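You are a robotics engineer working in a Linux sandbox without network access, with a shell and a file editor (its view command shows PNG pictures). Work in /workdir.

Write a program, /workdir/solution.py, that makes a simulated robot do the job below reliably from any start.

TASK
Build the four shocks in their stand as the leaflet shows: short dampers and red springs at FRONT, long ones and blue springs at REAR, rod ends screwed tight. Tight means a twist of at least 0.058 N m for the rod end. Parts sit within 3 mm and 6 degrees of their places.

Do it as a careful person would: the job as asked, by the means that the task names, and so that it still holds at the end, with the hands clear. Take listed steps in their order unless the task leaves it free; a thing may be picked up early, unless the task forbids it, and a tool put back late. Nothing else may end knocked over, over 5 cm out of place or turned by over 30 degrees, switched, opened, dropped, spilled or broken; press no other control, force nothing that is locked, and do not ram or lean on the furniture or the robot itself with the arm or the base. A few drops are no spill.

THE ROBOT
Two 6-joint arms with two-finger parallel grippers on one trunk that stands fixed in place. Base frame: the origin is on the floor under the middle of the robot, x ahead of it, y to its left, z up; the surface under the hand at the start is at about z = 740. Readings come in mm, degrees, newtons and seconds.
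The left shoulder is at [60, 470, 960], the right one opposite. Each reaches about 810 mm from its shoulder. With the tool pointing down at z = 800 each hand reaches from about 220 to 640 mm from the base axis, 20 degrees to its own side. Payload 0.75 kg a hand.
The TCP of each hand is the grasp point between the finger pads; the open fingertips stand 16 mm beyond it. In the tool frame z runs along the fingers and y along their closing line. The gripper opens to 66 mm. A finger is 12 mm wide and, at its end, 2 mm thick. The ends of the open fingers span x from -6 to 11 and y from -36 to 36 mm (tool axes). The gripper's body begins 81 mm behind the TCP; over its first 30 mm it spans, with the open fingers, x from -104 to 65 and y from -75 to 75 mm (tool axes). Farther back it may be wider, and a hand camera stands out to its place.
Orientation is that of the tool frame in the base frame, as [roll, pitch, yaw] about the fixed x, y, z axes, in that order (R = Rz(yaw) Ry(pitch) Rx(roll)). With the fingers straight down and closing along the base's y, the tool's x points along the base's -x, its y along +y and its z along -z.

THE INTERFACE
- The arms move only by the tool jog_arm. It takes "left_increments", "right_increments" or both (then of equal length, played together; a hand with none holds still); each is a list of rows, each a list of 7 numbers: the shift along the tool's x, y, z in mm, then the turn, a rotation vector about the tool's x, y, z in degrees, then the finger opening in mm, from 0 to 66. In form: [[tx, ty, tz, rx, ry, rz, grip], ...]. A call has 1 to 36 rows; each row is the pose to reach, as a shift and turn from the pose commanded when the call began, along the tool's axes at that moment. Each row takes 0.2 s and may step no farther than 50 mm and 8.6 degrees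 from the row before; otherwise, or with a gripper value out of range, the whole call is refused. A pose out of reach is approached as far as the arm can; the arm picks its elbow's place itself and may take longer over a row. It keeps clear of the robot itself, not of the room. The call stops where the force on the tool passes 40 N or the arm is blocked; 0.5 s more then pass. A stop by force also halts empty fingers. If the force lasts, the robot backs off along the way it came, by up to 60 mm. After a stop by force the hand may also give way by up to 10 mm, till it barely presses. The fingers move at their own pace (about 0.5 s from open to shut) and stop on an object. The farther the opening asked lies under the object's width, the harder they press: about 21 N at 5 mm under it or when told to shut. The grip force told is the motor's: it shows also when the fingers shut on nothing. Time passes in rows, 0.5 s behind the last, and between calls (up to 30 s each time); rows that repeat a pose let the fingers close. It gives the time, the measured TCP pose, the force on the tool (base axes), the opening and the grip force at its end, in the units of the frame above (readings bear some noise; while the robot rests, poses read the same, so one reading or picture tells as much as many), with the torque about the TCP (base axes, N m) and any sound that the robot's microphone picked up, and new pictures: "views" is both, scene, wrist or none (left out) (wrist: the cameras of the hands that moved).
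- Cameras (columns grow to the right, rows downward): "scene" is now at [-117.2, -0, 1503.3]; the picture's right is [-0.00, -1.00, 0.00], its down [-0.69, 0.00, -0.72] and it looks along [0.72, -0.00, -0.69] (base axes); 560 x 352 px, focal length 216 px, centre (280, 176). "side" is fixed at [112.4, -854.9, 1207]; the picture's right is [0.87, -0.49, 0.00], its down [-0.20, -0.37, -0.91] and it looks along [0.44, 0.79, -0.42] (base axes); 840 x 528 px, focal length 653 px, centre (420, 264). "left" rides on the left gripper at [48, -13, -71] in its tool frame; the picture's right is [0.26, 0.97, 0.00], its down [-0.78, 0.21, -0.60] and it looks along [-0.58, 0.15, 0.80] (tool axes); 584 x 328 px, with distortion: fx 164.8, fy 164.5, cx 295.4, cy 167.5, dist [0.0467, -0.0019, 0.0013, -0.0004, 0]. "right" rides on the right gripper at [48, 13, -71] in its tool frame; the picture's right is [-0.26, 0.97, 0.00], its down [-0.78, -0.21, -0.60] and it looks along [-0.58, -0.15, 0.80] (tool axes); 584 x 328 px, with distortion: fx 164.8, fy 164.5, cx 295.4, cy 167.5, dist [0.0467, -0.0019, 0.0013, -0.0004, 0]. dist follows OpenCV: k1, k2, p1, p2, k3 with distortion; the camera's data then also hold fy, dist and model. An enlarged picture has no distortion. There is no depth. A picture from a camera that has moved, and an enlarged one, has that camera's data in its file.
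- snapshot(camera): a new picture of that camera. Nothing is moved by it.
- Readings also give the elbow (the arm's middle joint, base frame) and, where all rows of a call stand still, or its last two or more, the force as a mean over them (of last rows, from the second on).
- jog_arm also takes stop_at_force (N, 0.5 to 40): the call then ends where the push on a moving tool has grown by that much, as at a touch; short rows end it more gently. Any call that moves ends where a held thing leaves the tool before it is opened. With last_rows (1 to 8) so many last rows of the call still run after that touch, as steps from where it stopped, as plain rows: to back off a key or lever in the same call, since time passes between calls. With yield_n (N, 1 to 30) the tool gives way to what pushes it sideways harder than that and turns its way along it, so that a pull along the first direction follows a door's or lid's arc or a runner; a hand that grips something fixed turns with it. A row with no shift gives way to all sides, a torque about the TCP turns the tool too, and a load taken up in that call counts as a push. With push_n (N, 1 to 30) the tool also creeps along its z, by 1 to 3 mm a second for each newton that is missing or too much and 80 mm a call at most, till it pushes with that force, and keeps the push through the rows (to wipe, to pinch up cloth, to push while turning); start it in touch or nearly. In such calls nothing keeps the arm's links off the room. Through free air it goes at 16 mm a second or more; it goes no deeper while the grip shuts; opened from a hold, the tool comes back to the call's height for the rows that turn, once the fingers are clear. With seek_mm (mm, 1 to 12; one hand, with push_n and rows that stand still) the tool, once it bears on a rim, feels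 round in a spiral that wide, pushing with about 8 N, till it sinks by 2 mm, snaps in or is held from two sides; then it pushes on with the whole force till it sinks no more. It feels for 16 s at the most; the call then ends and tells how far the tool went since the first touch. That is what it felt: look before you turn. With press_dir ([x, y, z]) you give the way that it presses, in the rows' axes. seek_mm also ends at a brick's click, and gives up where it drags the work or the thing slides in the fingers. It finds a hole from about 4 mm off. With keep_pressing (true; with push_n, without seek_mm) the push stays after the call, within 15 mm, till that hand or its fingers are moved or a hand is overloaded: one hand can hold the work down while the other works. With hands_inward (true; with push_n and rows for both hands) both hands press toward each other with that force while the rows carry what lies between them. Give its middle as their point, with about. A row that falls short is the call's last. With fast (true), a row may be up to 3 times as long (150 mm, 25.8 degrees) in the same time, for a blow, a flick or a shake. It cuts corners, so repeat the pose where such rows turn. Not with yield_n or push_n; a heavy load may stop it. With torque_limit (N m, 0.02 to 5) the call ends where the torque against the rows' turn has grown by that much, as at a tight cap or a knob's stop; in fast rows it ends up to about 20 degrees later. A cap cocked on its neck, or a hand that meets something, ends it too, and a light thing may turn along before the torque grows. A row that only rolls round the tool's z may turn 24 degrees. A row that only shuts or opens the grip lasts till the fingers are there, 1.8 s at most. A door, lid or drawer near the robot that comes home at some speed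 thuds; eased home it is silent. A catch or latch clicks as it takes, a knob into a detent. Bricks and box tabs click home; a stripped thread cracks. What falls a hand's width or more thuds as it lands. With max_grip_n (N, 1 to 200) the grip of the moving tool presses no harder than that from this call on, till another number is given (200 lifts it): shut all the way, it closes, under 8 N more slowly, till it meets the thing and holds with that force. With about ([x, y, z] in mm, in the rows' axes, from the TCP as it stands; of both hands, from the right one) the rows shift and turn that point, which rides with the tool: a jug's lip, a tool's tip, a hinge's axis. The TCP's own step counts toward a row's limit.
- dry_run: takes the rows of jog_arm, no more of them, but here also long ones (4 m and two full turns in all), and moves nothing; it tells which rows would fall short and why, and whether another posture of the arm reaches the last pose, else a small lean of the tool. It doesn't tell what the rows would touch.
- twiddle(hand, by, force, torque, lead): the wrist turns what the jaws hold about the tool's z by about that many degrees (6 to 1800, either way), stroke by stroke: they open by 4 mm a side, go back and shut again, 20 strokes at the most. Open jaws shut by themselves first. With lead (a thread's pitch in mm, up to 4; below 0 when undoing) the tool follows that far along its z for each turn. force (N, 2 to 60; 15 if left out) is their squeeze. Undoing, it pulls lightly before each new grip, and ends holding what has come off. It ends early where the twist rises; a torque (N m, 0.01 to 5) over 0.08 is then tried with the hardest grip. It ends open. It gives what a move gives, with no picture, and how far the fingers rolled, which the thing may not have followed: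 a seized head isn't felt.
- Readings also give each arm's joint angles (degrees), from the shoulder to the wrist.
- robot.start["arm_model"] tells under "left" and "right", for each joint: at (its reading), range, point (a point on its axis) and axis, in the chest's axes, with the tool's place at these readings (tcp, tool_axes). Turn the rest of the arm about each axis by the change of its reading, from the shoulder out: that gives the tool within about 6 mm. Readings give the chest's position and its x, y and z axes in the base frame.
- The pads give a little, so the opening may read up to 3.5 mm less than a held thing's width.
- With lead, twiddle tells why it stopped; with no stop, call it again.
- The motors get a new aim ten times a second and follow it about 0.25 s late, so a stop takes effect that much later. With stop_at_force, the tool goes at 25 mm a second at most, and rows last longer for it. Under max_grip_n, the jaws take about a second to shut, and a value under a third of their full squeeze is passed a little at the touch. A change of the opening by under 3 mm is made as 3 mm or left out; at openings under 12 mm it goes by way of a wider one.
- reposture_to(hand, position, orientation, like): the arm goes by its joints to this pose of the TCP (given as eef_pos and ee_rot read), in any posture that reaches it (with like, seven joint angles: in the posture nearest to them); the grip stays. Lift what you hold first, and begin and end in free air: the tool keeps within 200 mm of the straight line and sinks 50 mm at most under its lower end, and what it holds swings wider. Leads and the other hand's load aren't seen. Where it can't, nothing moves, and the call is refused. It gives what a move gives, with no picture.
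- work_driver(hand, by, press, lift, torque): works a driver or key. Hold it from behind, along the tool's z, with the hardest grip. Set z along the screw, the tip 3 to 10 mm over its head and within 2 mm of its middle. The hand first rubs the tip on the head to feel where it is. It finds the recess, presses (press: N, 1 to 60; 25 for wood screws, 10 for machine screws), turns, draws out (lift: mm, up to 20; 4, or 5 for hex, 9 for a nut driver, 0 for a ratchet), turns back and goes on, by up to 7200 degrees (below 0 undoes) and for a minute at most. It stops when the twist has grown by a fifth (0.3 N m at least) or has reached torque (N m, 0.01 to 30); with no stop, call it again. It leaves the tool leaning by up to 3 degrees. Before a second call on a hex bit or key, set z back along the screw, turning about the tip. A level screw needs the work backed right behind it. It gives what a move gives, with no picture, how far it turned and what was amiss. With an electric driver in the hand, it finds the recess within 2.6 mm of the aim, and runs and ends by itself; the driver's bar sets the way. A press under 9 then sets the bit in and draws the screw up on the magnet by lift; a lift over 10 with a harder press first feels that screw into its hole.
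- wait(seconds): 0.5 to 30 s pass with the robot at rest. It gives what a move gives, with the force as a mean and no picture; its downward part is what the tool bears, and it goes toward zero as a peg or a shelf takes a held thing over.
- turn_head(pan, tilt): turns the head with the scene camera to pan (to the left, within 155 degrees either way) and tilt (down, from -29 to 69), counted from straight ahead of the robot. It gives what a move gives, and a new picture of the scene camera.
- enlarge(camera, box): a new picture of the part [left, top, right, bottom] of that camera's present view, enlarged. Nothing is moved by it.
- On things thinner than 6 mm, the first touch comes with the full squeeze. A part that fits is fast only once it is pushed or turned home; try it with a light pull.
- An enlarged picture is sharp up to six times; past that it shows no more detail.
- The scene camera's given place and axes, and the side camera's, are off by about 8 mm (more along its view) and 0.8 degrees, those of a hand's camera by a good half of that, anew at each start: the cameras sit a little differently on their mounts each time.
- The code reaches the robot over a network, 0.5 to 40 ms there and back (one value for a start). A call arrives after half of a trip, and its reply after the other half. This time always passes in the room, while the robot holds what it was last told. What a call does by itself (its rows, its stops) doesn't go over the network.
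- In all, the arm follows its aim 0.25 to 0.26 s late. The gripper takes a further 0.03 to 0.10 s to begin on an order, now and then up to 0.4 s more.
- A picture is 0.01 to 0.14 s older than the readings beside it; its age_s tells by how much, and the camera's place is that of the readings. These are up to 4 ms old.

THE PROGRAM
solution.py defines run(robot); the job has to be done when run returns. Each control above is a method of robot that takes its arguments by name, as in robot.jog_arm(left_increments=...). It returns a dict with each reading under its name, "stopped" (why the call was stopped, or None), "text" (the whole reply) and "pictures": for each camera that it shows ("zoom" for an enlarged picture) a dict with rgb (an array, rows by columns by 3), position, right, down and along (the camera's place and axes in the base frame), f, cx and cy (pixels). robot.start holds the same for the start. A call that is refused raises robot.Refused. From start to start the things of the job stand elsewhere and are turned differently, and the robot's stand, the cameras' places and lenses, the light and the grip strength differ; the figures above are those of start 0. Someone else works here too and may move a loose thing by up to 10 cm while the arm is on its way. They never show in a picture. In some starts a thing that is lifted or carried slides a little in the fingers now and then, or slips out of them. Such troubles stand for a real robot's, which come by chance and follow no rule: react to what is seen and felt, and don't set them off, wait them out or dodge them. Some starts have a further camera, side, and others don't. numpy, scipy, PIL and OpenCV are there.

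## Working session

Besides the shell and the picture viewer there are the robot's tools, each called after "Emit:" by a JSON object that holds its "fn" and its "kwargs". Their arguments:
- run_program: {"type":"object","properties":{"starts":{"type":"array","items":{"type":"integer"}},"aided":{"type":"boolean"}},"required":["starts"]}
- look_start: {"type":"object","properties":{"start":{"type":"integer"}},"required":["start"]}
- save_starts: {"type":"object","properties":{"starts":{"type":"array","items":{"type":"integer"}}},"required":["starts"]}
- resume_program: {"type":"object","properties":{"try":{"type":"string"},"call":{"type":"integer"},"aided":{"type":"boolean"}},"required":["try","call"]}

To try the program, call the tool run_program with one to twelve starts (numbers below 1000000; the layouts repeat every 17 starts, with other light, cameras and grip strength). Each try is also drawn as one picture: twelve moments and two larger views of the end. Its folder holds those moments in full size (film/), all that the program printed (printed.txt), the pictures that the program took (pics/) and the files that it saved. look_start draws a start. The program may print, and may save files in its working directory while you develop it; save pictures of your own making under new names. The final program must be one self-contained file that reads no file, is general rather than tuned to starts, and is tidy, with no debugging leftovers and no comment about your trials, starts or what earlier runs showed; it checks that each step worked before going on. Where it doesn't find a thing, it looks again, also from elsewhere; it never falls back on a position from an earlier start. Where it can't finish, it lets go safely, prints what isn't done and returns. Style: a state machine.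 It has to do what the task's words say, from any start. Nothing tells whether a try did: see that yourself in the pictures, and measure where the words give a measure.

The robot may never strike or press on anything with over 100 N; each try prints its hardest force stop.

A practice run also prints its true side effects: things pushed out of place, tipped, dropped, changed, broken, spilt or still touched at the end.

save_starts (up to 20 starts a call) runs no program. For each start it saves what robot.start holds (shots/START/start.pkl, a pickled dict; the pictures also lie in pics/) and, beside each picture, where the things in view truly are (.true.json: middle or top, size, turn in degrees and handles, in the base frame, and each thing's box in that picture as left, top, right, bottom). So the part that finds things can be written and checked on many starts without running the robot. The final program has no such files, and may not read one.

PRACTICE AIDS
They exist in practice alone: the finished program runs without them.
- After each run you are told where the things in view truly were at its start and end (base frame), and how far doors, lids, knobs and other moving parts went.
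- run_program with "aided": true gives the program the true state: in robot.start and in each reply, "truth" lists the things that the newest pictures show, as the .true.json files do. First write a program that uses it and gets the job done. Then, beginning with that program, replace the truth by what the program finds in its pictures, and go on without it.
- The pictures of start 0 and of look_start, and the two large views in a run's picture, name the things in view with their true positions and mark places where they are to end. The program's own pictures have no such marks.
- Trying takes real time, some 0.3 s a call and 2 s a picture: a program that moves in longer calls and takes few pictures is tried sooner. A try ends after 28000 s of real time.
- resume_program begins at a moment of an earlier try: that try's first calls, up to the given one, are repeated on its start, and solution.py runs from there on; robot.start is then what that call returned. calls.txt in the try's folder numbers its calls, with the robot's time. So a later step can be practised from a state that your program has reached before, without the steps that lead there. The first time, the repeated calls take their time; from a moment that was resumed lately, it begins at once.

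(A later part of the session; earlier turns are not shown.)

```bash
cd /workdir && cat src/g_job.py
```

```text
# ---------------------------------------------------------------- the job

# Hand poses as x, distance to the hand's own side, z, azimuth and lean.
CALIBRATION_POSES = [(330, 330, 200, 20, 0), (330, 330, 185, -60, 0), (330, 330, 185, 100, 0), (300, 80, 185, 55, 0),
                     (400, 50, 185, 50, 35), (380, 150, 185, 85, 30), (400, 300, 185, -15, 30), (430, 420, 185, 10, 25),
                     (400, 420, 185, 10, -20), (520, 100, 185, 40, 20)]
LOOKOUTS = np.array([(190, 280, 430, 8, 26), (270, 170, 380, 5, 8), (400, 430, 370, 45, 25)])
LOOKOUT_SHIFT = np.array([(20, 60, -20, -15, -13), (90, -10, -20, 10, 8), (60, 20, -20, 20, -5)])
TIGHTENING = 0.14    # N m as read at the wrist: what the task asks for, and twice the reading's scatter
PITCH, THREAD_TRAVEL = 0.7, 4.9
MOST_HOPS, MOST_TROUBLES = 90, 20


class Job:
    """The state machine: each state is a method that returns the next state."""

    def __init__(self, robot):
        self.robot, self.bench = robot, Bench()
        self.arms = [Arm(robot, "right"), Arm(robot, "left")]
        self.sketches, self.failed = [], []
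        self.hop = None
        self.hops = self.troubles = self.lost = self.searches = 0

    def run(self, state):
        while state:
            try:
                state = state()
            except (Trouble, self.robot.Refused) as trouble:
                note("TROUBLE", state.__name__, trouble)
                self.troubles += 1
                state = self.recover if self.troubles < MOST_TROUBLES + 5 else None
        self.report()

    # --- getting about

    def other(self, arm):
        return self.arms[arm is self.arms[0]]

    def ceiling(self):
        return 168.0 if self.bench.stand is None else self.bench.obstacles().ceiling()

    def planner(self):
        return Planner(self.arms, self.bench, self.failed)

    def travel(self, arm, p, R, grip=None):
        """Goes up, over everything, and ends at this pose or straight over it."""
        ceiling = self.ceiling()
        arm.rise(ceiling)
        arm.swing(arm.over(p, R, ceiling), R, ceiling, Obstacles([], self.bench.leaflet), grip)

    def go_to(self, arm, station, grip=None):
        x, y, z, facing, lean = station
        p = np.array([x, -arm.mirror * y, z], float)
        if norm(arm.pose()[0] - p) > 20:
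            self.travel(arm, p, attitude(arm.mirror * facing, lean), grip)

    def park(self, arm):
        self.go_to(arm, LOOKOUTS[0], 0)

    def watch(self, arm, point):
        """Sends the other hand to where its camera sees the point from the side; returns the hands that see it."""
        watcher, obstacles = self.other(arm), self.bench.obstacles()
        distance, facing = (a.ravel() for a in np.meshgrid([150.0, 200.0, 260.0], SPINS))
        R = attitude(facing, 35)
        p = np.r_[point[:2], max(self.ceiling() + 18, 175)] - distance[:, None] * heading(facing)
        cost = posture_cost(watcher, p, R) + ((np.abs(wrap(facing - azimuth(arm.pose()[1]))) - 90) / 15) ** 2 + distance / 30
        busy = cKDTree(np.r_[arm.bulk() @ arm.pose()[1].T + arm.pose()[0], arm.links(arm.q)])
        for k in np.flatnonzero(cost < NEVER):
            hand, camera = gripper_points(66) @ R[k].T + p[k], p[k] + R[k] @ watcher.camera_seat[0]
            ray = point + 8 * Z + np.arange(28, norm(camera - point), 6)[:, None] * unit(camera - point)
            room = busy.query(np.r_[hand, watcher.links(watcher.joints(p[k], R[k]))])[0].min()
            cost[k] += NEVER * (room < 70 or obstacles.clearance(hand) < 10) + 20 * ramp(room, 110, 70) + 30 * ramp(obstacles.clearance(ray), 8, 0)
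        best = cost.argmin()
        note("watch", facing[best], distance[best], cost[best])
        if cost[best] >= NEVER:
            return [arm]
        self.travel(watcher, p[best], R[best], 66)
        return [arm, watcher]

    # --- measuring

    def close_up(self, arm, points, margin, *shown):
        """An enlarged view of these points, with the parts that may confuse it hidden."""
        view = arm.zoom(arm.look(), points, margin)
        p, R = self.other(arm).pose()
        outlines = [finger @ R.T + p for finger in finger_points(self.other(arm).gap)]
        outlines += [piece for part in self.bench.loose + self.bench.mounted() if part not in shown for piece in part.hull()]
        return view.masked([piece for piece in outlines if view.inside(view.project(piece)).any()])

    def sight(self, arm, part):
        """Measures a resting part from close by."""
        view = self.close_up(arm, part.ends(), 24, part)
        middle, before = part.at(part.middle), part.R
        score, share = self.bench.refine([view], part, 12.0)
        part.R = max(part.R @ rot_z(np.arange(0, 360, 1 if part.round else 180)), key=lambda R: np.sum(R * before))
        note("sight", score, share, part.at(part.middle) - middle, rotvec(part.R @ before.T))
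        keep("sight", view, part.detail(), part.p, part.R)
        return score > 0.5 and share > 0.45

    def gauge(self, eyes, entry):
        """Measures how the part sits in the hand, against the stand or cup that it is to meet at entry."""
        arm, part, slot = self.hop.arm, self.hop.part, self.hop.slot
        shock = [] if slot is None else self.bench.shocks[slot]
        guide = [] if slot is None else {"damper": STAND, "rod end": [CUP_EDGES]}.get(part.kind, [])
        guide_p, guide_R = (shock[-1].p, shock[-1].R) if shock else self.bench.stand
        p, R = arm.pose()
        points = [entry, p + R @ part.seat[0], p + R @ PAD]
        points += [guide_p + 4 * Z] if guide == [CUP_EDGES] else [guide_p + np.sign(SLOT_PLACES[slot]) * 50 * guide_R[:, 1]] if guide else []
        views = [self.close_up(eye, points, 14, *shock) for eye in eyes]
        p, R = arm.pose()
        part.p, part.R = p + R @ part.seat[0], R @ part.seat[1]
        for view in views if guide else []:
            ray = unit(guide_p - view.p)
            across = unit(np.cross(Z, ray))
            frame = np.array([across, np.cross(ray, across), ray]).T
            seen, _, share = fit([view.masked(part.hull(), 2)], guide, guide_p, guide_R, [2, 2, 0.3, 0.01, 0.01, 0.01], frame=frame)
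            view.p = view.p - (seen - guide_p) * (share > 0.3)
            note(" guide", share, (seen - guide_p) @ frame)
            keep("guide", view, guide[-1], guide_p, guide_R)
        if guide == STAND:
            views = [view.masked([piece @ guide_R.T + guide_p for piece in STAND[2].pieces], 0.3) for view in views]
        shape, pads = part.detail(held=True), p + R @ PAD
        poses = [(pads + turn @ (part.p - pads), turn @ part.R) for turn in rot(np.arange(-24.0, 25.0, 6.0)[:, None] * R[:, 1])]
        found_p, found_R, score, share = locate(views, shape, poses, spread(8, 1.0, (R[:, 0], R[:, 2])), [3, 3, 3, 5, 5, 0.1 if part.round else 8],
                                                part.waist, [-20, -7, 7, 20] if part.kind == "damper" else [0])
        note("gauge", score, share, found_p - part.p, rotvec(found_R @ part.R.T))
        for view in views: keep("held", view, shape, found_p, found_R)
        if share < 0.5:
            raise Trouble(f"the {part} does not show between the fingers")
        part.p, part.R, part.seat = found_p, found_R, (R.T @ (found_p - p), R.T @ found_R)

    # --- states

    def calibrate(self):
        """Fits each arm's model to where its camera finds itself over the mat's grid."""
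        for arm in self.arms:
            arm.anchor(arm.joints(np.array([300, -arm.mirror * 330, 280.0]), attitude(0, 0)))
        for arm in self.arms:
            arm.calibration[12:15] = self.arms[0].calibration[12:15]
            for station in CALIBRATION_POSES:
                self.travel(arm, np.array(station[:3]) * [1.0, -arm.mirror, 1.0], attitude(arm.mirror * station[3], station[4]))
                view = arm.look(9.0 if not arm.sightings else 4.5 if len(arm.sightings) < 3 else 3.0)
                if view.errors is not None:
                    arm.sightings.append((arm.q, view.p, view.R, view.errors))
                    self.sketches.append(view)
                    arm.calibrate()
            note("calibrated", len(arm.sightings), arm.calibration[:6], arm.calibration[12:15])
            self.park(arm)
        self.bench.deck = [Slab(np.mean([arm.calibration[12:15] for arm in self.arms], 0), 0, (190, 620), 96)]
        return self.search

    def survey(self):
        """Checks that the parts are still where they were."""
        for arm in self.arms:
            self.park(arm)
        changed = self.bench.lacking() > self.lost or self.bench.gone([arm.look() for arm in self.arms])
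        return self.search if changed else self.choose

    def search(self):
        """Looks from more and more places, other ones at each repeat, for the parts that are not accounted for."""
        bench, views = self.bench, []
        for lookout, least in zip(LOOKOUTS + self.searches * LOOKOUT_SHIFT, (0.8, 0.7, 0.5)):
            for arm in self.arms:
                self.go_to(arm, lookout, 0)
            views += [arm.panorama() for arm in self.arms]
            if bench.stand is None:
                bench.find_stand(views)
                if bench.stand is None:
                    continue
                bench.find_table(views + self.sketches)
                self.sketches = []
            bench.find_boards(views)
            note("gone", [str(part) for part in bench.gone(views)])
            bench.forget(bench.gone(views))
            bench.find_mounted(views)
            bench.find_parts(views, least)
            if not bench.lacking():
                break
        note("search", len(views), [(str(part), count) for part, count in bench.missing()])
        shot(self, views)
        self.lost = bench.lacking()
        for arm in self.arms:
            self.park(arm)
        return self.choose

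    def choose(self):
        """Takes up the leaflet's steps in their order."""
        bench = self.bench
        checkpoint(self)
        self.hops += 1
        if all(bench.tight) or self.hops > MOST_HOPS or self.troubles > MOST_TROUBLES:
            return self.finish
        slack = [slot for slot, shock in enumerate(bench.shocks) if len(shock) == len(KINDS) and not bench.tight[slot]]
        if slack:
            self.hop = self.planner().turning(slack[0])
            note("HOP turn", self.hops, describe(self.hop))
            return self.inspect
        self.hop = bench.stand and self.planner().next_hop(KINDS[min(map(len, bench.shocks))])
        if self.hop:
            note("HOP", self.hops, describe(self.hop))
            self.searches = 0
            return self.pick
        self.searches += 1
        bench.forget_loose()
        return self.search if self.searches < 3 else self.finish

    def pick(self):
        """Goes over the part, measures it and takes it."""
        hop, bench = self.hop, self.bench
        arm, part, waist, opening = hop.arm, hop.part, hop.waist(), hop.opening()
        (p, R), access = hop.grasp_pose(), self.planner().access(hop)
        hover = (np.concatenate(part.hull())[:, 2].max() - part.at(waist)[2] + 24) * Z
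        steeply = part.upright() and part.height > 50 and leaning(R) > 30
        if steeply:
            steep = attitude(azimuth(R), 25)
            self.travel(arm, p + arm.lengths[2] * (steep - R)[:, 2] * [1, 1, 0], steep, opening)
        else:
            self.travel(arm, p, R, opening)
            arm.move(p + hover, R)
        if not self.sight(arm, part):
            bench.forget_loose()
            raise Trouble(f"the {part} is not where it was")
        (planned_p, planned_R), (p, R) = (p, R), hop.grasp_pose()
        if norm(p - planned_p) > 8 or norm(rotvec(R @ planned_R.T)) > 14:
            self.failed.append((part.at(part.middle), planned_R))
            return self.choose
        if self.planner().access(hop) > access + 5:
            return self.choose
        if steeply:
            self.travel(arm, p, R)
            arm.look()
        arm.settle(p + 0.6 * hover, R, 2.0, 2)
        error = arm.settle(p, R, 0.9, 4)
        if error > 3.5:
            bench.forget_loose()
            raise Trouble(f"something is in the way of the {part}")
        p, R = arm.pose()
        gap, by_faces = arm.squeeze(0), abs(hop.grasp[0, 1]) > 0.7
        gaps = [(5.5, 14.6), (21, 25.5)] if hop.pinch else [part.gaps] if part.kind != "rod end" else [(5.5, 10.5) if by_faces else (11, 14.6)]
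        note("grip", error, gap)
        bench.loose.remove(part)
        if not any(low < gap < high for low, high in gaps):
            arm.squeeze(opening)
            raise Trouble(f"the fingers did not close on the {part}")
        arm.held, part.seat = part, ((part.at(waist) - p) @ R * [1, 0, 1] - waist * hop.grasp[2], hop.grasp.T)
        return self.carry

    def carry(self):
        arm, part, goal = self.hop.arm, self.hop.part, self.hop.goal
        R, gap = goal.R @ self.hop.grasp, arm.gap
        self.travel(arm, goal.p - R @ part.seat[0], R)
        note("carried", arm.gap)
        if arm.gap < min(gap - 2, 5):
            raise Trouble(f"the {part} has left the fingers")
        return self.place if goal.upright() and not self.hop.pinch else self.lay_down

    def lay_down(self):
        """Lays the part on the mat; the search then finds how it has come to lie."""
        arm, part, goal = self.hop.arm, self.hop.part, self.hop.goal
        waist = self.hop.waist()
        R, point = goal.R @ self.hop.grasp, part.seat[0] + waist * part.seat[1][:, 2]
        depth = arm.lower(point, goal.at(waist), R, 1.0)
        note("laid", depth)
        self.let_go(arm, self.hop.opening())
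        return self.survey

    def place(self):
        """Lowers the part upright onto the mat, into its slot, or onto its shock."""
        arm, part, goal, slot = self.hop.arm, self.hop.part, self.hop.goal, self.hop.slot
        # Height over the goal at which the part meets what takes it, and the least and most that it has to go on from there.
        height, least, most = (0.0, -2.0, 1.5) if slot is None else {
            "damper": (TAB, 12.0, 15.7), "spring": (part.neck - 34, part.neck - 39, part.neck - 36),
            "cup": (20.0, 14.5, 21.0), "rod end": (6.2, -0.5, 3.0)}[part.kind]
        entry, eyes = goal.p + height * Z, None
        hover = (44 if part.kind == "spring" and slot is not None else 18) * Z
        R = goal.R @ self.hop.grasp
        for attempt in range(5):
            arm.move(entry + hover - R @ part.seat[0], R)
            eyes = eyes or self.watch(arm, entry)
            for _ in range(2):
                self.gauge(eyes, entry)
                R = turn_between(part.R[:, 2], Z) @ arm.pose()[1]
                if part.kind == "damper":
                    R = rot_z(wrap(azimuth(goal.R) - azimuth(R @ part.seat[1]), 180)) @ R
                else:
                    R = min(rot_z(np.array([0.0, -8, 8, -16, 16])) @ R,
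                            key=lambda R: posture_cost(arm, entry + hover - R @ part.seat[0], R) >= NEVER)
                if norm(rotvec(R @ arm.pose()[1].T)) < 7:
                    break
                arm.move(entry + hover - R @ part.seat[0], R)
            if posture_cost(arm, goal.p - R @ part.seat[0], R) >= NEVER:
                raise Trouble(f"the {part} has slid too far in the fingers")
            depth = arm.lower(part.seat[0], entry, R, min(most, 21))
            if most > 21 and depth > 19:
                arm.move(entry - most * Z - R @ part.seat[0], R, free=False)
                depth = (entry - arm.spot(part.seat[0]))[2]
            note("depth", depth, traced())
            for eye in eyes[1:]: keep("down", eye.zoom(eye.look(), [entry, entry + 15 * Z], 15))
            if slot is not None and part.kind == "rod end":
                if least < depth < most:
                    return self.start_thread
            elif depth > least:
                return self.release
        raise Trouble(f"the {part} does not go home")

    def let_go(self, arm, opening):
        arm.relax()
        arm.squeeze(opening)
        arm.held = None
        arm.rise(self.ceiling())

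    def release(self):
        """Opens the fingers and measures how the part has come to stand."""
        bench, (_, arm, part, _, goal, slot, _) = self.bench, self.hop
        part.p, part.R = goal.p, goal.R
        bench.loose.append(part)
        self.let_go(arm, part.opening)
        shock = [] if slot is None else bench.shocks[slot]
        views = [self.close_up(eye, part.ends(), 16, part, *shock) for eye in self.arms if norm(eye.pose()[0] - part.p) < 350]
        shifts = np.concatenate([spread(3, 1.0) + z * Z for z in range(-2, 12)])
        p, R, score, share = locate(views, part.detail(), [(part.p, part.R)], shifts, [2, 2, 3, 3, 3, 20 * (part.kind == "rod end") + 0.1], part.middle)
        offset = p + part.middle * R[:, 2] - part.at(part.middle)
        note("check", score, share, offset, rotvec(R @ part.R.T))
        for view in views: keep("check", view, part.detail(), p, R)
        if score < 0.35 or share < 0.4:
            bench.loose.remove(part)
        elif slot is None:
            part.p = part.p + offset * [1, 1, 0]
        elif offset[2] > 2.0:
            part.p = part.p + offset
        elif slot in bench.wanting(part):
            bench.loose.remove(part)
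            shock.append(part)
        return self.survey

    def start_thread(self):
        """Gives the rod end its first turn, in the grip that brought it."""
        _, arm, part, grasp, goal, slot, _ = self.hop
        arm.relax()
        self.park(self.other(arm))
        eye, pad = goal.at(part.waist + THREAD_TRAVEL), part.seat[0] + part.waist * part.seat[1][:, 2]
        R = arm.pose()[1]
        arm.glide(arm.cone(eye - 5 * Z, pad, R, wrap(azimuth(goal.R @ grasp) - azimuth(R)) - STROKE), dwell=1, free=False)
        offset = arm.spot(pad) - eye
        note("first", offset, arm.gap)
        if offset[2] < -3.2:
            raise Trouble("the rod end has slipped off the rod")
        part.p, part.R = goal.p + THREAD_TRAVEL * Z, rot_z(azimuth(arm.pose()[1]))
        self.bench.shocks[slot].append(part)
        arm.squeeze(part.opening)
        arm.held = None
        return self.screw

    def screw(self):
        """Turns the rod end stroke by stroke, the hand swinging round the rod, till two grips in a row meet the twist."""
        _, arm, part, grasp, goal, slot, _ = self.hop
        first, lean = azimuth(goal.R @ grasp), leaning(goal.R @ grasp)
        last, met = first - STROKE, 0
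        now = last - 15 + (azimuth(part.R) - last + 15) % 90
        self.park(self.other(arm))
        for stroke in range(48):
            eye = part.at(part.waist)
            start = min(now + (86 if now < last + 20 else 4), first)
            R = attitude(start, lean)
            if norm(arm.spot(PAD) - eye) > 15:
                self.travel(arm, eye - R @ PAD, R, part.opening)
                arm.move(eye + 20 * Z - R @ PAD, R)
            else:
                arm.glide(arm.cone(eye, PAD, attitude(now, lean), start - now), dwell=2)
            error = arm.settle(eye - R @ PAD, R, 1.8, 3)
            gap = arm.squeeze(0)
            if gap < 4:
                raise Trouble("the rod end is not between the fingers")
            height = max(part.p[2] - goal.p[2], 0.0)
            path = arm.cone(goal.at(part.waist + height - 4), PAD, R, last - start)
            tight = arm.turn(path, TIGHTENING, 1 if met else 2 if height < 2 else len(path))
            now = last + wrap(azimuth(arm.pose()[1]) - last)
            stroked(arm, start, now, error, gap, tight)
            part.p = goal.at(height - PITCH * (start - now - 4) / 360)
            met = met + 1 if tight and start - now < 35 else int(tight)
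            arm.squeeze(part.opening)
            if met == 2:
                break
        note("screwed", stroke, met, strokes())
        arm.relax()
        self.bench.tight[slot] = met == 2
        return self.inspect

    def inspect(self):
        """Measures the rod end on its rod: it has to be down on its cup, to have met the twist there, and to stand upright."""
        bench, (_, arm, part, grasp, goal, slot, _) = self.bench, self.hop
        R = rot_z(-STROKE / 2) @ goal.R @ grasp
        self.travel(arm, goal.at(part.waist) - R @ PAD, R, 40)
        eyes, foot, spins = self.watch(arm, goal.p), bench.slot(slot), part.rests()[0][1]
        points = [goal.p - 12 * Z, goal.at(part.height + THREAD_TRAVEL)]
        offset = None
        for margin, reach in ((12, 2.0), (12, 2.0), (32, 5.0)):
            self.robot.wait(seconds=8.0 if offset is not None else 2.0)
            views = [self.close_up(eye, points, margin, *bench.shocks[slot]) for eye in eyes]
            shifts = np.concatenate([spread(reach, 0.3 * reach + 0.4) + z * Z for z in range(-1, 8)])
            poses = [(foot + tilt @ (goal.p - foot), tilt @ spin) for tilt in rot(spread(12.1 * (reach > 2), 4.0)) for spin in spins]
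            p, R, score, share = locate(views, part.shape, poses, shifts, [2, 2, 3, 2, 2, 15], 12)
            offset = p + 12 * R[:, 2] - goal.at(12)
            note("seated", score, share, offset, angle(R[:, 2], Z))
            for view in views: keep("seated", view, part.shape, p, R)
            if score > 0.75 and share > 0.6 and norm(offset[:2]) < 2:
                break
        if score < 0.45:
            bench.forget([part])
            return self.survey
        part.p, part.R = goal.p + offset, rot_z(azimuth(R))
        bench.tight[slot] &= offset[2] < 1.2 and norm(offset) < 3
        self.hops += not bench.tight[slot]
        return self.survey if bench.tight[slot] or self.hops > MOST_HOPS else self.screw

    def recover(self):
        """Frees the hands after trouble: what they still hold goes back onto the mat."""
        if self.hop:
            place = self.hop.goal if self.hop.arm.held else self.hop.part
            self.failed.append((place.at(place.middle), place.R @ self.hop.grasp))
        for arm in self.arms:
            if not arm.held or arm.gap < 4:
                arm.held = None
                arm.squeeze(max(arm.grip, arm.gap + 12 * (arm.gap < 30)))
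            arm.regain()
        for arm in self.arms:
            if arm.held:
                self.park(self.other(arm))
                self.hop = self.planner().put_away(arm)
                note("HOP away", describe(self.hop))
                return self.carry
        return self.survey

    def finish(self):
        for arm in self.arms:
            self.park(arm)
        return None

    def report(self):
        for index, shock in enumerate(self.bench.shocks):
            lacking = KINDS[len(shock):] or ["tightening"] * (not self.bench.tight[index])
            if lacking:
                print(f"Not done: shock {index + 1} from the front lacks its {', '.join(lacking)}.")


def run(robot):
    job = Job(robot)
    job.run(job.calibrate)
```

```bash
cd /workdir && cat src/a_geom.py src/c_arm.py
```

```text
import copy
import itertools
from collections import namedtuple

import cv2
import numpy as np
from scipy import ndimage
from scipy.optimize import least_squares
from scipy.spatial import cKDTree
from scipy.spatial.transform import Rotation

# World frame: mm and degrees, z = 0 on the mat, x and y along the mat's printed grid.
X, Y, Z = np.eye(3)
GRID = 50.0
MAT_HEIGHT = 740.0


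class Trouble(Exception):
    """A step did not work out; the state machine takes stock and tries again."""


# ---------------------------------------------------------------- geometry

def norm(v):
    return np.linalg.norm(v, axis=-1)


def unit(v):
    v = np.asarray(v, float)
    return v / np.maximum(norm(v), 1e-9)[..., None]


def sin(a):
    return np.sin(np.radians(a))


def cos(a):
    return np.cos(np.radians(a))


def atan2(y, x):
    return np.degrees(np.arctan2(y, x))


def wrap(a, period=360.0):
    return (a + period / 2) % period - period / 2


def dot(a, b):
    return np.sum(a * b, axis=-1)


def stack(*columns):
    return np.stack(np.broadcast_arrays(*columns), -1).astype(float)


def heading(a):
    return stack(cos(a), sin(a), 0)


def rot(vector):
    return Rotation.from_rotvec(np.radians(vector)).as_matrix()


def rotvec(R):
    return np.degrees(Rotation.from_matrix(R).as_rotvec())


def rot_z(a):
    c, s = cos(a), sin(a)
    return stack(c, -s, 0, s, c, 0, 0, 0, 1).reshape(np.shape(a) + (3, 3))


def rot_y(a):
    c, s = cos(a), sin(a)
    return stack(c, 0, s, 0, 1, 0, -s, 0, c).reshape(np.shape(a) + (3, 3))


def attitude(azimuth, lean):
    """Tool axes with a level closing line and the fingers leaning from straight down toward azimuth."""
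    return rot_z(azimuth) @ rot_y(180.0 - lean)


def azimuth(R):
    """The way that a tool faces, read off its closing line."""
    return atan2(-R[0, 1], R[1, 1])


def leaning(R):
    return atan2(-R[2, 0], -R[2, 2])


def angle(a, b):
    return atan2(norm(np.cross(a, b)), dot(a, b))


def turn_between(a, b):
    return rot(unit(np.cross(a, b)) * angle(a, b))


# ---------------------------------------------------------------- arms

class Arm:
    """One arm: its kinematics, their calibration, and moves that allow for the joints' friction.

    Joint vectors hold waist, shoulder, elbow, forearm roll, wrist pitch and wrist roll.
    """

    # Standard errors of the joint zeros, the camera's seat, the base's place, the links' flex and the base's tilt.
    DOUBT = np.r_[[3.0] * 6, [4.0] * 3, [0.5] * 3, 50.0, 50.0, 10.0, [1.0] * 3, 0.3, 0.3]
    # Per joint: lag = sag + sag per load + direction * (play + play per load), and how far each term is in doubt.
    FRICTION = np.array([[0, 0, 0.15, 0], [0, -1.65, 0.15, 1.15], [0, -0.3, 0.2, 0.2],
                         [0, -0.8, 0.2, 0.1], [0, -0.3, 0.2, 0.1], [0, 0, 0.2, 0]])
    FRICTION_DOUBT = np.outer([0.05, 0.3, 0.15, 0.12, 0.12, 0.08], [0.7, 1.0, 0.5, 0.7])

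    def __init__(self, robot, side):
        self.robot, self.side = robot, side
        start = robot.start
        model = start["arm_model"][side]
        used = [0, 1, 3, 4, 5, 6]
        shoulder, elbow, wrist = np.array(model["point"])[[1, 3, 5]]
        self.shoulder = shoulder + start["chest position"]
        self.lengths = norm(np.array([elbow - shoulder, wrist - elbow, model["tcp"] - wrist]))
        bend = angle(elbow - shoulder, Z) * np.sign((elbow - shoulder)[:2] @ (wrist - shoulder)[:2]) - model["at"][1]
        self.mirror = model["axis"][0][2]
        self.signs = np.array([self.mirror, 1, 1, self.mirror, 1, self.mirror])
        self.zeros = np.array([0, bend, -bend, 0, 0, 0])
        self.limits = np.array(model["range"])[used] + self.zeros[:, None]
        self.limits[2, 0], self.limits[4, 0] = 4.0, 2.0
        self.used = used
        self.calibration = np.zeros(len(self.DOUBT))
        self.sightings = []
        self.held, self.adrift = None, True
        self.drift = np.zeros(6)
        self.read(start)
        self.aim = self.forward(self.q)
        self.grip = self.gap
        camera, (p, R) = View(start["pictures"][side]), self.aim
        self.camera_seat = R.T @ (camera.p - p), R.T @ camera.R
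        self.friction = self.FRICTION.copy()
        self.friction_doubt = np.array([np.diag(row ** 2) for row in self.FRICTION_DOUBT])

    # --- kinematics as the motors read them

    def chain(self, q):
        upper = rot_z(q[..., 0]) @ rot_y(q[..., 1])
        fore = upper @ rot_y(q[..., 2])
        R = fore @ rot_z(q[..., 3]) @ rot_y(q[..., 4]) @ rot_z(q[..., 5])
        elbow = self.shoulder + self.lengths[0] * upper[..., 2]
        wrist = elbow + self.lengths[1] * fore[..., 2]
        return elbow, wrist, wrist + self.lengths[2] * R[..., 2], R

    def forward(self, q):
        return self.chain(q)[2:]

    def inverse(self, p, R):
        a, b, c = self.lengths
        d = p - c * R[..., 2] - self.shoulder
        elbow = np.degrees(np.arccos(np.clip((dot(d, d) - a * a - b * b) / (2 * a * b), -1, 1)))
        waist = atan2(d[..., 1], d[..., 0])
        shoulder = atan2(norm(d[..., :2]), d[..., 2]) - atan2(b * sin(elbow), a + b * cos(elbow))
        M = (rot_z(waist) @ rot_y(shoulder + elbow)).mT @ R
        return stack(waist, shoulder, elbow, atan2(M[..., 1, 2], M[..., 0, 2]),
                     atan2(norm(M[..., :2, 2]), M[..., 2, 2]), atan2(M[..., 2, 1], -M[..., 2, 0]))

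    def load(self, q):
        """Gravity's lever on each joint, about 1 at full stretch."""
        elbow, wrist, p, R = self.chain(q)
        out, middle, moment = heading(q[..., 0]), (wrist + p) / 2, np.cross(R[..., 2], -Z)
        return stack(0, dot(middle - self.shoulder, out) / 600, dot(middle - elbow, out) / 350,
                     dot(moment, unit(wrist - elbow)), dot(moment, (R @ rot_z(-q[..., 5]))[..., 1]), 0)

    # --- calibrated kinematics

    def flex(self, q, c):
        return c[:6] + np.r_[0, c[15], c[16], c[17], c[17], 0] * self.load(q)

    def to_world(self, p, c):
        return self.shoulder + (p - self.shoulder) @ rot([c[18], c[19], 0]).T + c[12:15] - MAT_HEIGHT * Z

    def model_pose(self, q, c):
        p, R = self.forward(q + self.flex(q, c))
        return self.to_world(p, c), rot([c[18], c[19], 0]) @ R

    def camera_in_tool(self, c=None):
        c = self.calibration if c is None else c
        return self.camera_seat[0] + c[6:9], rot(c[9:12]) @ self.camera_seat[1]

    def pose(self):
        """The hand's true pose in the world."""
        p, R = self.model_pose(self.q, self.calibration)
        return p + self.drift[:3], rot(self.drift[3:]) @ R

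    def camera(self):
        (p, R), (seat, axes) = self.pose(), self.camera_in_tool()
        return p + R @ seat, R @ axes

    def joints(self, p, R):
        """The joint readings at which the hand truly has this pose."""
        c = self.calibration
        tilt = rot([c[18], c[19], 0]).T
        place = self.shoulder + (p - self.drift[:3] + MAT_HEIGHT * Z - c[12:15] - self.shoulder) @ tilt.T
        q = self.inverse(place, tilt @ rot(-self.drift[3:]) @ R)
        return q - self.flex(q - c[:6], c)

    def links(self, q):
        """Points along the arm's two links, in the world."""
        elbow, wrist = self.chain(q)[:2]
        return self.to_world(np.r_[np.linspace(self.shoulder, elbow, 6), np.linspace(elbow, wrist, 8)], self.calibration)

    def margin(self, q):
        """Degrees left to the nearest joint limit or singular posture."""
        return np.minimum(q - self.limits[:, 0], self.limits[:, 1] - q).min(-1)

    def calibrate(self):
        def misfit(c):
            seat, axes = self.camera_in_tool(c)
            rows = [c / self.DOUBT]
            for q, seen_p, seen_R, errors in self.sightings:
                p, R = self.model_pose(q, c)
                rows.append(np.r_[seen_p - p - R @ seat, rotvec(seen_R @ (R @ axes).T)]
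                            / np.hypot(errors, [0.3, 0.3, 0.3, 0.08, 0.08, 0.08]))
            return np.concatenate(rows)

        fit = least_squares(misfit, self.calibration, loss="soft_l1", f_scale=2.0, x_scale=self.DOUBT, max_nfev=15)
        self.calibration, self.drift = fit.x, np.zeros(6)
        return np.abs(fit.fun[len(fit.x):]).reshape(-1, 6).max(1)

    # --- readings and pictures

    def read(self, reply):
        """Takes the joint angles from a reply, made finer by the pose that it gives."""
        q = np.array(reply[self.side + "_joint angles"])[self.used] * self.signs + self.zeros
        seen_p = np.array(reply[self.side + "_eef_pos"])
        seen_R = Rotation.from_euler("xyz", reply[self.side + "_ee_rot"], degrees=True).as_matrix()

        def misfit(joints):
            p, R = self.forward(joints)
            return np.r_[(seen_p - p) / 0.06, rotvec(seen_R @ R.T) / 0.04, (q - joints) / 0.04]

        error = misfit(q)
        slope = np.array([error - misfit(q + 0.01 * e) for e in np.eye(6)]).T / 0.01
        self.q = q + np.linalg.lstsq(slope, error, rcond=None)[0]
        self.gap = reply[self.side + "_finger_gap"]
        self.reply = reply

    def placed(self, picture, mat=None):
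        """The picture as a view in the world; the pose read with it brings the joints up to date."""
        view = View(picture, mat)
        R = view.R @ self.camera_seat[1].T
        p = view.p - R @ self.camera_seat[0]
        self.q = self.q + wrap(self.inverse(p, R) - self.inverse(*self.forward(self.q)))
        view.p, view.R = self.camera()
        self.hide_fingers(view)
        return view

    def hide_fingers(self, view):
        p, R = self.pose()
        for finger in finger_points(self.gap, zs=(16, 0, -20, -40, -54)):
            view.block(finger @ R.T + p, 0.6 * view.scale(p))

    def look(self, doubt=1.0):
        """A wide picture; where it shows the grid, the hand's pose is corrected by it."""
        view = self.placed(self.robot.snapshot(camera=self.side)["pictures"][self.side])
        view.errors = GridLocator(view).locate(doubt)
        if view.errors is not None and doubt <= 1:
            p, R = self.camera()
            known = np.array([0.6, 0.6, 0.6, 0.15, 0.15, 0.15]) ** 2
            gain = known / (known + view.errors ** 2)
            turn = gain[3:] * rotvec(view.R @ R.T)
            shift = gain[:3] * (view.p - p) + np.cross(np.radians(turn), self.pose()[0] - p)
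            self.drift = self.drift + np.r_[shift, turn]
            view.p, view.R = self.camera()
        return view

    def enlarged(self, wide, middle, half):
        middle = np.clip(middle, half, wide.size - half)
        box = [int(round(x)) for x in np.r_[middle - half, middle + half]]
        return self.placed(self.robot.enlarge(camera=self.side, box=box)["pictures"]["zoom"], wide.mat).lit_like(wide)

    def zoom(self, wide, points, margin=6.0, most=6.0):
        """An enlarged picture that holds these world points with a margin (mm) round them."""
        points = np.atleast_2d(points)
        wide.p, wide.R = self.camera()
        local = (points - wide.p) @ wide.R
        uv = wide.pixels(local)
        pad = margin * wide.focal[0] / max(local[:, 2].min(), 20.0)
        middle = (uv.min(0) + uv.max(0)) / 2
        half = wide.size / 2 * np.clip(((np.ptp(uv, axis=0) + 2 * pad) / wide.size).max(), 1 / most, 0.9)
        view = self.enlarged(wide, middle, half)
        view.demand = 0.25
        return view

    def panorama(self, power=4.2):
        """The half of the wide view that the shut fingers leave free, stitched from enlarged pictures."""
        wide = self.placed(self.robot.snapshot(camera=self.side)["pictures"][self.side])
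        focal, half = power * wide.focal[0], wide.size / (2 * power)
        size = (focal * np.array([3.0, 1.1])).astype(int)
        lens = np.array([[focal, 0, 1.5 * focal], [0, focal, focal], [0, 0, 1]])
        rgb, best = np.zeros((size[1], size[0], 3), np.float32), np.zeros(size[::-1], np.uint8)
        inland = np.minimum.outer(*(np.minimum(np.arange(n), np.arange(n)[::-1]) for n in wide.size[::-1])).astype(np.uint8)
        for v in np.linspace(half[1], wide.centre[1] - 0.5 * half[1], 3):
            for u in np.linspace(1.25 * half[0], wide.size[0] - 1.25 * half[0], 5):
                tile = self.enlarged(wide, np.array([u, v]), half)
                (fx, fy), (cx, cy) = tile.focal, tile.centre
                warp = lens @ self.camera()[1].T @ tile.R @ np.linalg.inv([[fx, 0, cx], [0, fy, cy], [0, 0, 1]])
                depth = cv2.warpPerspective(inland, warp, size)
                rgb[depth > best] = cv2.warpPerspective(tile.rgb, warp, size)[depth > best]
                best = np.maximum(best, depth)
        p, R = self.camera()
        view = View(dict(rgb=rgb, f=focal, cx=lens[0, 2] + 0.5, cy=lens[1, 2] + 0.5, position=p,
                         right=R[:, 0], down=R[:, 1], along=R[:, 2]), wide.mat)
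        view.blocked[best < 2] = 1
        self.hide_fingers(view)
        view.errors = GridLocator(view).locate(1.0)
        return view

    # --- moves

    def lag_terms(self, q, direction):
        load = self.load(q)
        return np.c_[np.ones(6), load, direction, direction * np.abs(load)]

    def lag(self, q, direction):
        """How far the command has to lead the joints while they slide that way (0: stay put)."""
        return (self.friction * self.lag_terms(q, direction)).sum(1)

    def jitter(self, turning=True):
        """Standard error, in each joint, of the aim that the motors get; it is less while the aim does not turn."""
        p, R = self.forward(self.q)
        shaken = [self.inverse(p + 0.3 * e, R) for e in np.eye(3)] + [self.inverse(p, rot(0.25 * turning * e) @ R) for e in np.eye(3)]
        return norm(wrap(np.array(shaken) - self.inverse(p, R)).T)

    def learn_friction(self, lag, direction, pushed):
        terms, jitter = self.lag_terms(self.q, direction), self.jitter()
        for j in np.flatnonzero(pushed):
            doubt = self.friction_doubt[j] + np.diag((0.06 * self.FRICTION_DOUBT[j]) ** 2)
            variance = terms[j] @ doubt @ terms[j] + jitter[j] ** 2 + 0.06 ** 2
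            surprise = lag[j] - self.friction[j] @ terms[j]
            gain = doubt @ terms[j] / (variance * max(1.0, surprise ** 2 / variance / 4))
            self.friction[j] += gain * surprise
            self.friction_doubt[j] = doubt - np.outer(gain, terms[j] @ doubt)

    def send(self, commands):
        """Plays (joints, opening) commands, one a row, with rows put between those too far apart."""
        poses, (p0, R0) = [], self.aim
        for q, grip in commands:
            p, R = self.forward(np.clip(q, self.limits[:, 0] + 0.05, self.limits[:, 1] - 0.05))
            turn = rotvec(R0.T @ R)
            steps = int(max(norm(p - p0) / 48, norm(turn) / 8.4)) + 1
            poses += [(p0 + (p - p0) * k / steps, R0 @ rot(turn * k / steps), grip) for k in range(1, steps + 1)]
            p0, R0 = p, R
        while poses:
            count = len(poses) if len(poses) <= 36 else min(36, len(poses) - 6)
            (p0, R0), batch, poses = self.aim, poses[:count], poses[count:]
            far = [k for k, pose in enumerate(batch) if norm(rotvec(R0.T @ pose[1])) > 150]
            if far:
                batch, poses = batch[:far[0]], batch[far[0]:] + poses
            rows = [[*map(float, np.r_[R0.T @ (p - p0), rotvec(R0.T @ R)]), min(float(grip), 66.0)] for p, R, grip in batch]
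            reply = self.robot.jog_arm(**{self.side + "_increments": rows})
            self.aim, self.grip = batch[-1][:2], batch[-1][2]
            self.read(reply)
            p, R = self.forward(self.q)
            if reply["stopped"] or norm(p - self.aim[0]) > 70 or norm(rotvec(R @ self.aim[1].T)) > 14:
                self.aim, self.adrift = (p, R), True
                raise Trouble(f"the {self.side} arm was held up: {reply['stopped'] or 'it fell short'}")

    def anchor(self, q):
        """Goes to a posture by an absolute command, after which the aim is known exactly."""
        p, R = self.forward(q)
        joints = np.zeros(7)
        joints[self.used] = (q - self.zeros) * self.signs
        self.read(self.robot.reposture_to(hand=self.side, position=p.tolist(), like=joints.tolist(),
                                          orientation=Rotation.from_matrix(R).as_euler("xyz", degrees=True).tolist()))
        self.aim, self.adrift = (p, R), False

    def regain(self):
        """After a stop the aim is not known: lifts the hand clear and anchors it there."""
        if self.adrift:
            self.shift(45 * Z)
            self.anchor(self.q + self.lag(self.q, np.zeros(6)))

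    def leading(self, path, grip):
        """The commands that draw the joints along these postures, and the way in which each joint slides last."""
        commands, last, direction = [], self.q, np.zeros(6)
        for q in path:
            step = q - last
            moving = np.abs(step) > 0.02
            direction = np.where(moving, np.sign(step), direction)
            last = np.where(moving, q, last)
            commands.append((q + self.lag(q, direction), grip))
        return commands, direction

    def glide(self, path, grip=None, dwell=3, free=True):
        """Follows a list of joint postures and ends with the command in the middle of the joints' play."""
        grip = self.grip if grip is None else grip
        (commands, direction), goal = self.leading(path, grip), path[-1]
        self.send(commands + commands[-1:] * dwell + [(goal + self.lag(goal, np.zeros(6)), grip)])
        if free:
            self.learn_friction(commands[-1][0] - self.q, direction, (direction != 0) & (np.abs(self.q - goal) < 2.5))

    def relax(self):
        """Takes off whatever force the hand exerts."""
        self.send([(self.q + self.lag(self.q, np.zeros(6)), self.grip)])

    def line(self, poses, step=25.0, start=None):
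        """Joint postures along straight pieces through these poses."""
        path, (p0, R0) = [], start or self.pose()
        for p, R in poses:
            turn = rotvec(R0.T @ R)
            steps = int(max(norm(p - p0) / step, norm(turn) / min(7.0, step))) + 1
            path += [self.joints(p0 + (p - p0) * k / steps, R0 @ rot(turn * k / steps)) for k in range(1, steps + 1)]
            p0, R0 = p, R
        return path

    def sweep(self, q0, q1):
        """Postures along a straight line in the joints."""
        steps = int(max(np.abs(q1 - q0) / [3.5, 3.5, 4, 5, 5, 6.5])) + 1
        return [q0 + (q1 - q0) * k / steps for k in range(1, steps + 1)]

    def cone(self, point, pad, R, turn):
        """Postures that turn the tool from R round the upright through the point, with that point of the tool on it."""
        return [self.joints(point - turned @ pad, turned) for turned in rot_z(np.linspace(0, turn, int(abs(turn) / 7) + 2)[1:]) @ R]

    def turn(self, path, limit, rows):
        """Turns what the fingers hold along the path, so many rows at a time, till its twist reaches the limit (N m).

        Returns whether it did; a thing that wedges the fingers open has reached it too.
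        """
        commands, gap = self.leading(path, 0)[0], self.gap
        for k in range(0, len(commands), rows):
            self.send(commands[k:k + rows])
            twist = -dot(self.reply[self.side + "_wrist_torque"], self.forward(self.q)[1][:, 2])
            twisted(self, twist)
            if twist > (limit if self.gap < gap + 0.9 else 0.7 * limit):
                return True
        return False

    def bulk(self):
        """Points over the hand and what it holds, in the tool's frame."""
        return np.concatenate([gripper_points(self.gap)] + ([self.held.in_hand()] if self.held else []))

    def over(self, p, R, ceiling):
        """The place straight over p at which the hand and what it holds clear the ceiling."""
        return p + max(ceiling - p[2] - (self.bulk() @ R[2]).min(), 0) * Z

    def rise(self, ceiling):
        p, R = self.pose()
        if self.over(p, R, ceiling)[2] > p[2] + 4:
            self.move(self.over(p, R, ceiling), R)

    def swing(self, p, R, ceiling, walls, grip=None):
        """Goes to a pose by the joints, with the shoulder raised wherever the way would dip under the ceiling or meet a wall."""
        path, bulk = np.array(self.sweep(self.q, self.joints(p, R))), self.bulk()
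        raised = np.zeros(len(path))
        for k, q in enumerate(path[:-1]):
            spare = min(20, 7 * (k + 1), 7 * (len(path) - 1 - k))
            while raised[k] < 40:
                place, axes = self.model_pose(q - raised[k] * np.eye(6)[1], self.calibration)
                points = bulk @ axes.T + place
                if points[:, 2].min() > ceiling + spare - 3 and walls.clearance(points) > spare / 2:
                    break
                raised[k] += 1
        apart = np.abs(np.subtract.outer(*[np.arange(len(path))] * 2))
        path[:-1, 1] -= (raised - 3 * apart).max(1)[:-1]
        self.glide(list(path), grip)

    def move(self, p, R, grip=None, step=25.0, free=True):
        self.glide(self.line([(p, R)], step), grip, free=free)

    def settle(self, p, R, within=0.4, tries=6, point=np.zeros(3), weights=(1, 1, 0.5)):
        """Corrects the pose until that point of the tool is within so many mm of its place."""
        for attempt in range(tries + 1):
            now_p, now_R = self.pose()
            error = norm((p + R @ point - now_p - now_R @ point) * weights)
            if attempt == tries or error < within and norm(rotvec(R @ now_R.T)) < 1.0:
                return error
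            self.move(p, R)

    def squeeze(self, opening):
        """Works the fingers alone; returns the gap that they come to."""
        self.read(self.robot.jog_arm(**{self.side + "_increments": [[0.0] * 6 + [min(float(opening), 66.0)]] * 2}))
        self.grip = opening
        return self.gap

    def spot(self, point):
        """Where that point of the tool is in the world."""
        p, R = self.pose()
        return p + R @ point

    def shift(self, step):
        """Shifts the command without turning it, which keeps the aim steady."""
        p, R = self.aim
        self.send([(self.inverse(p + step, R), self.grip)])

    def lower(self, point, entry, R, depth, clear=16.0):
        """Lowers a point of the tool onto entry and up to depth beyond it; returns how deep it got.

        The steps keep within the fan of directions in which no joint has to turn back.
        """
        out = unit((entry - self.shoulder) * [1, 1, 0])
        side = np.cross(Z, out)
        elbow, wrist = self.chain(self.joints(entry - R @ point, R))[:2]
        least, most = (link[2] / dot(link, out) for link in (wrist - elbow, wrist - self.shoulder))
        slant = min(-0.05, most - 0.15)
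        start = entry - R @ point + clear * (Z - slant * out) - 2.8 * side
        self.move(start + 8 * (Z - slant * out) - 3 * side, R)
        q = self.joints(start, R)
        sliding = np.sign(q - self.q) * [0, 0, 0, 1, 1, 1] + [1, 1, 1, 0, 0, 0]
        self.send([(q + self.lag(q, sliding), self.grip)] * 2)
        parked, last_aside, stalled, lowest = False, np.inf, 0.0, np.inf
        while True:
            offset = self.spot(point) - entry
            trace(offset @ np.array([out, side, Z]).T)
            height, aside = offset[2], -dot(offset, side)
            if height < lowest - 0.4:
                lowest, stalled = height, 0.0
            if height < -depth or stalled > (4.5 if height < 2 else 9):
                return -height
            down = np.clip(0.3 * abs(height), 1.0, 2.5)
            wide = dot(offset, out) + slant * max(height, 0)
            outward = np.clip(slant * down * (height > 0) - 0.45 * (wide - 0.2) * (height > 0), (least - 0.15) * down, most * down)
            if parked or height < 0.5:
                sideways = 0.0
            elif aside < 0.65:
                parked, sideways = True, -1.3
            else:
                sideways = np.clip(0.5 * (aside - 0.3), 0.2, 1.6) + 0.25 * (last_aside - aside < 0.1)
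            self.shift(outward * out + sideways * side - down * Z)
            last_aside, stalled = aside, stalled + down
```

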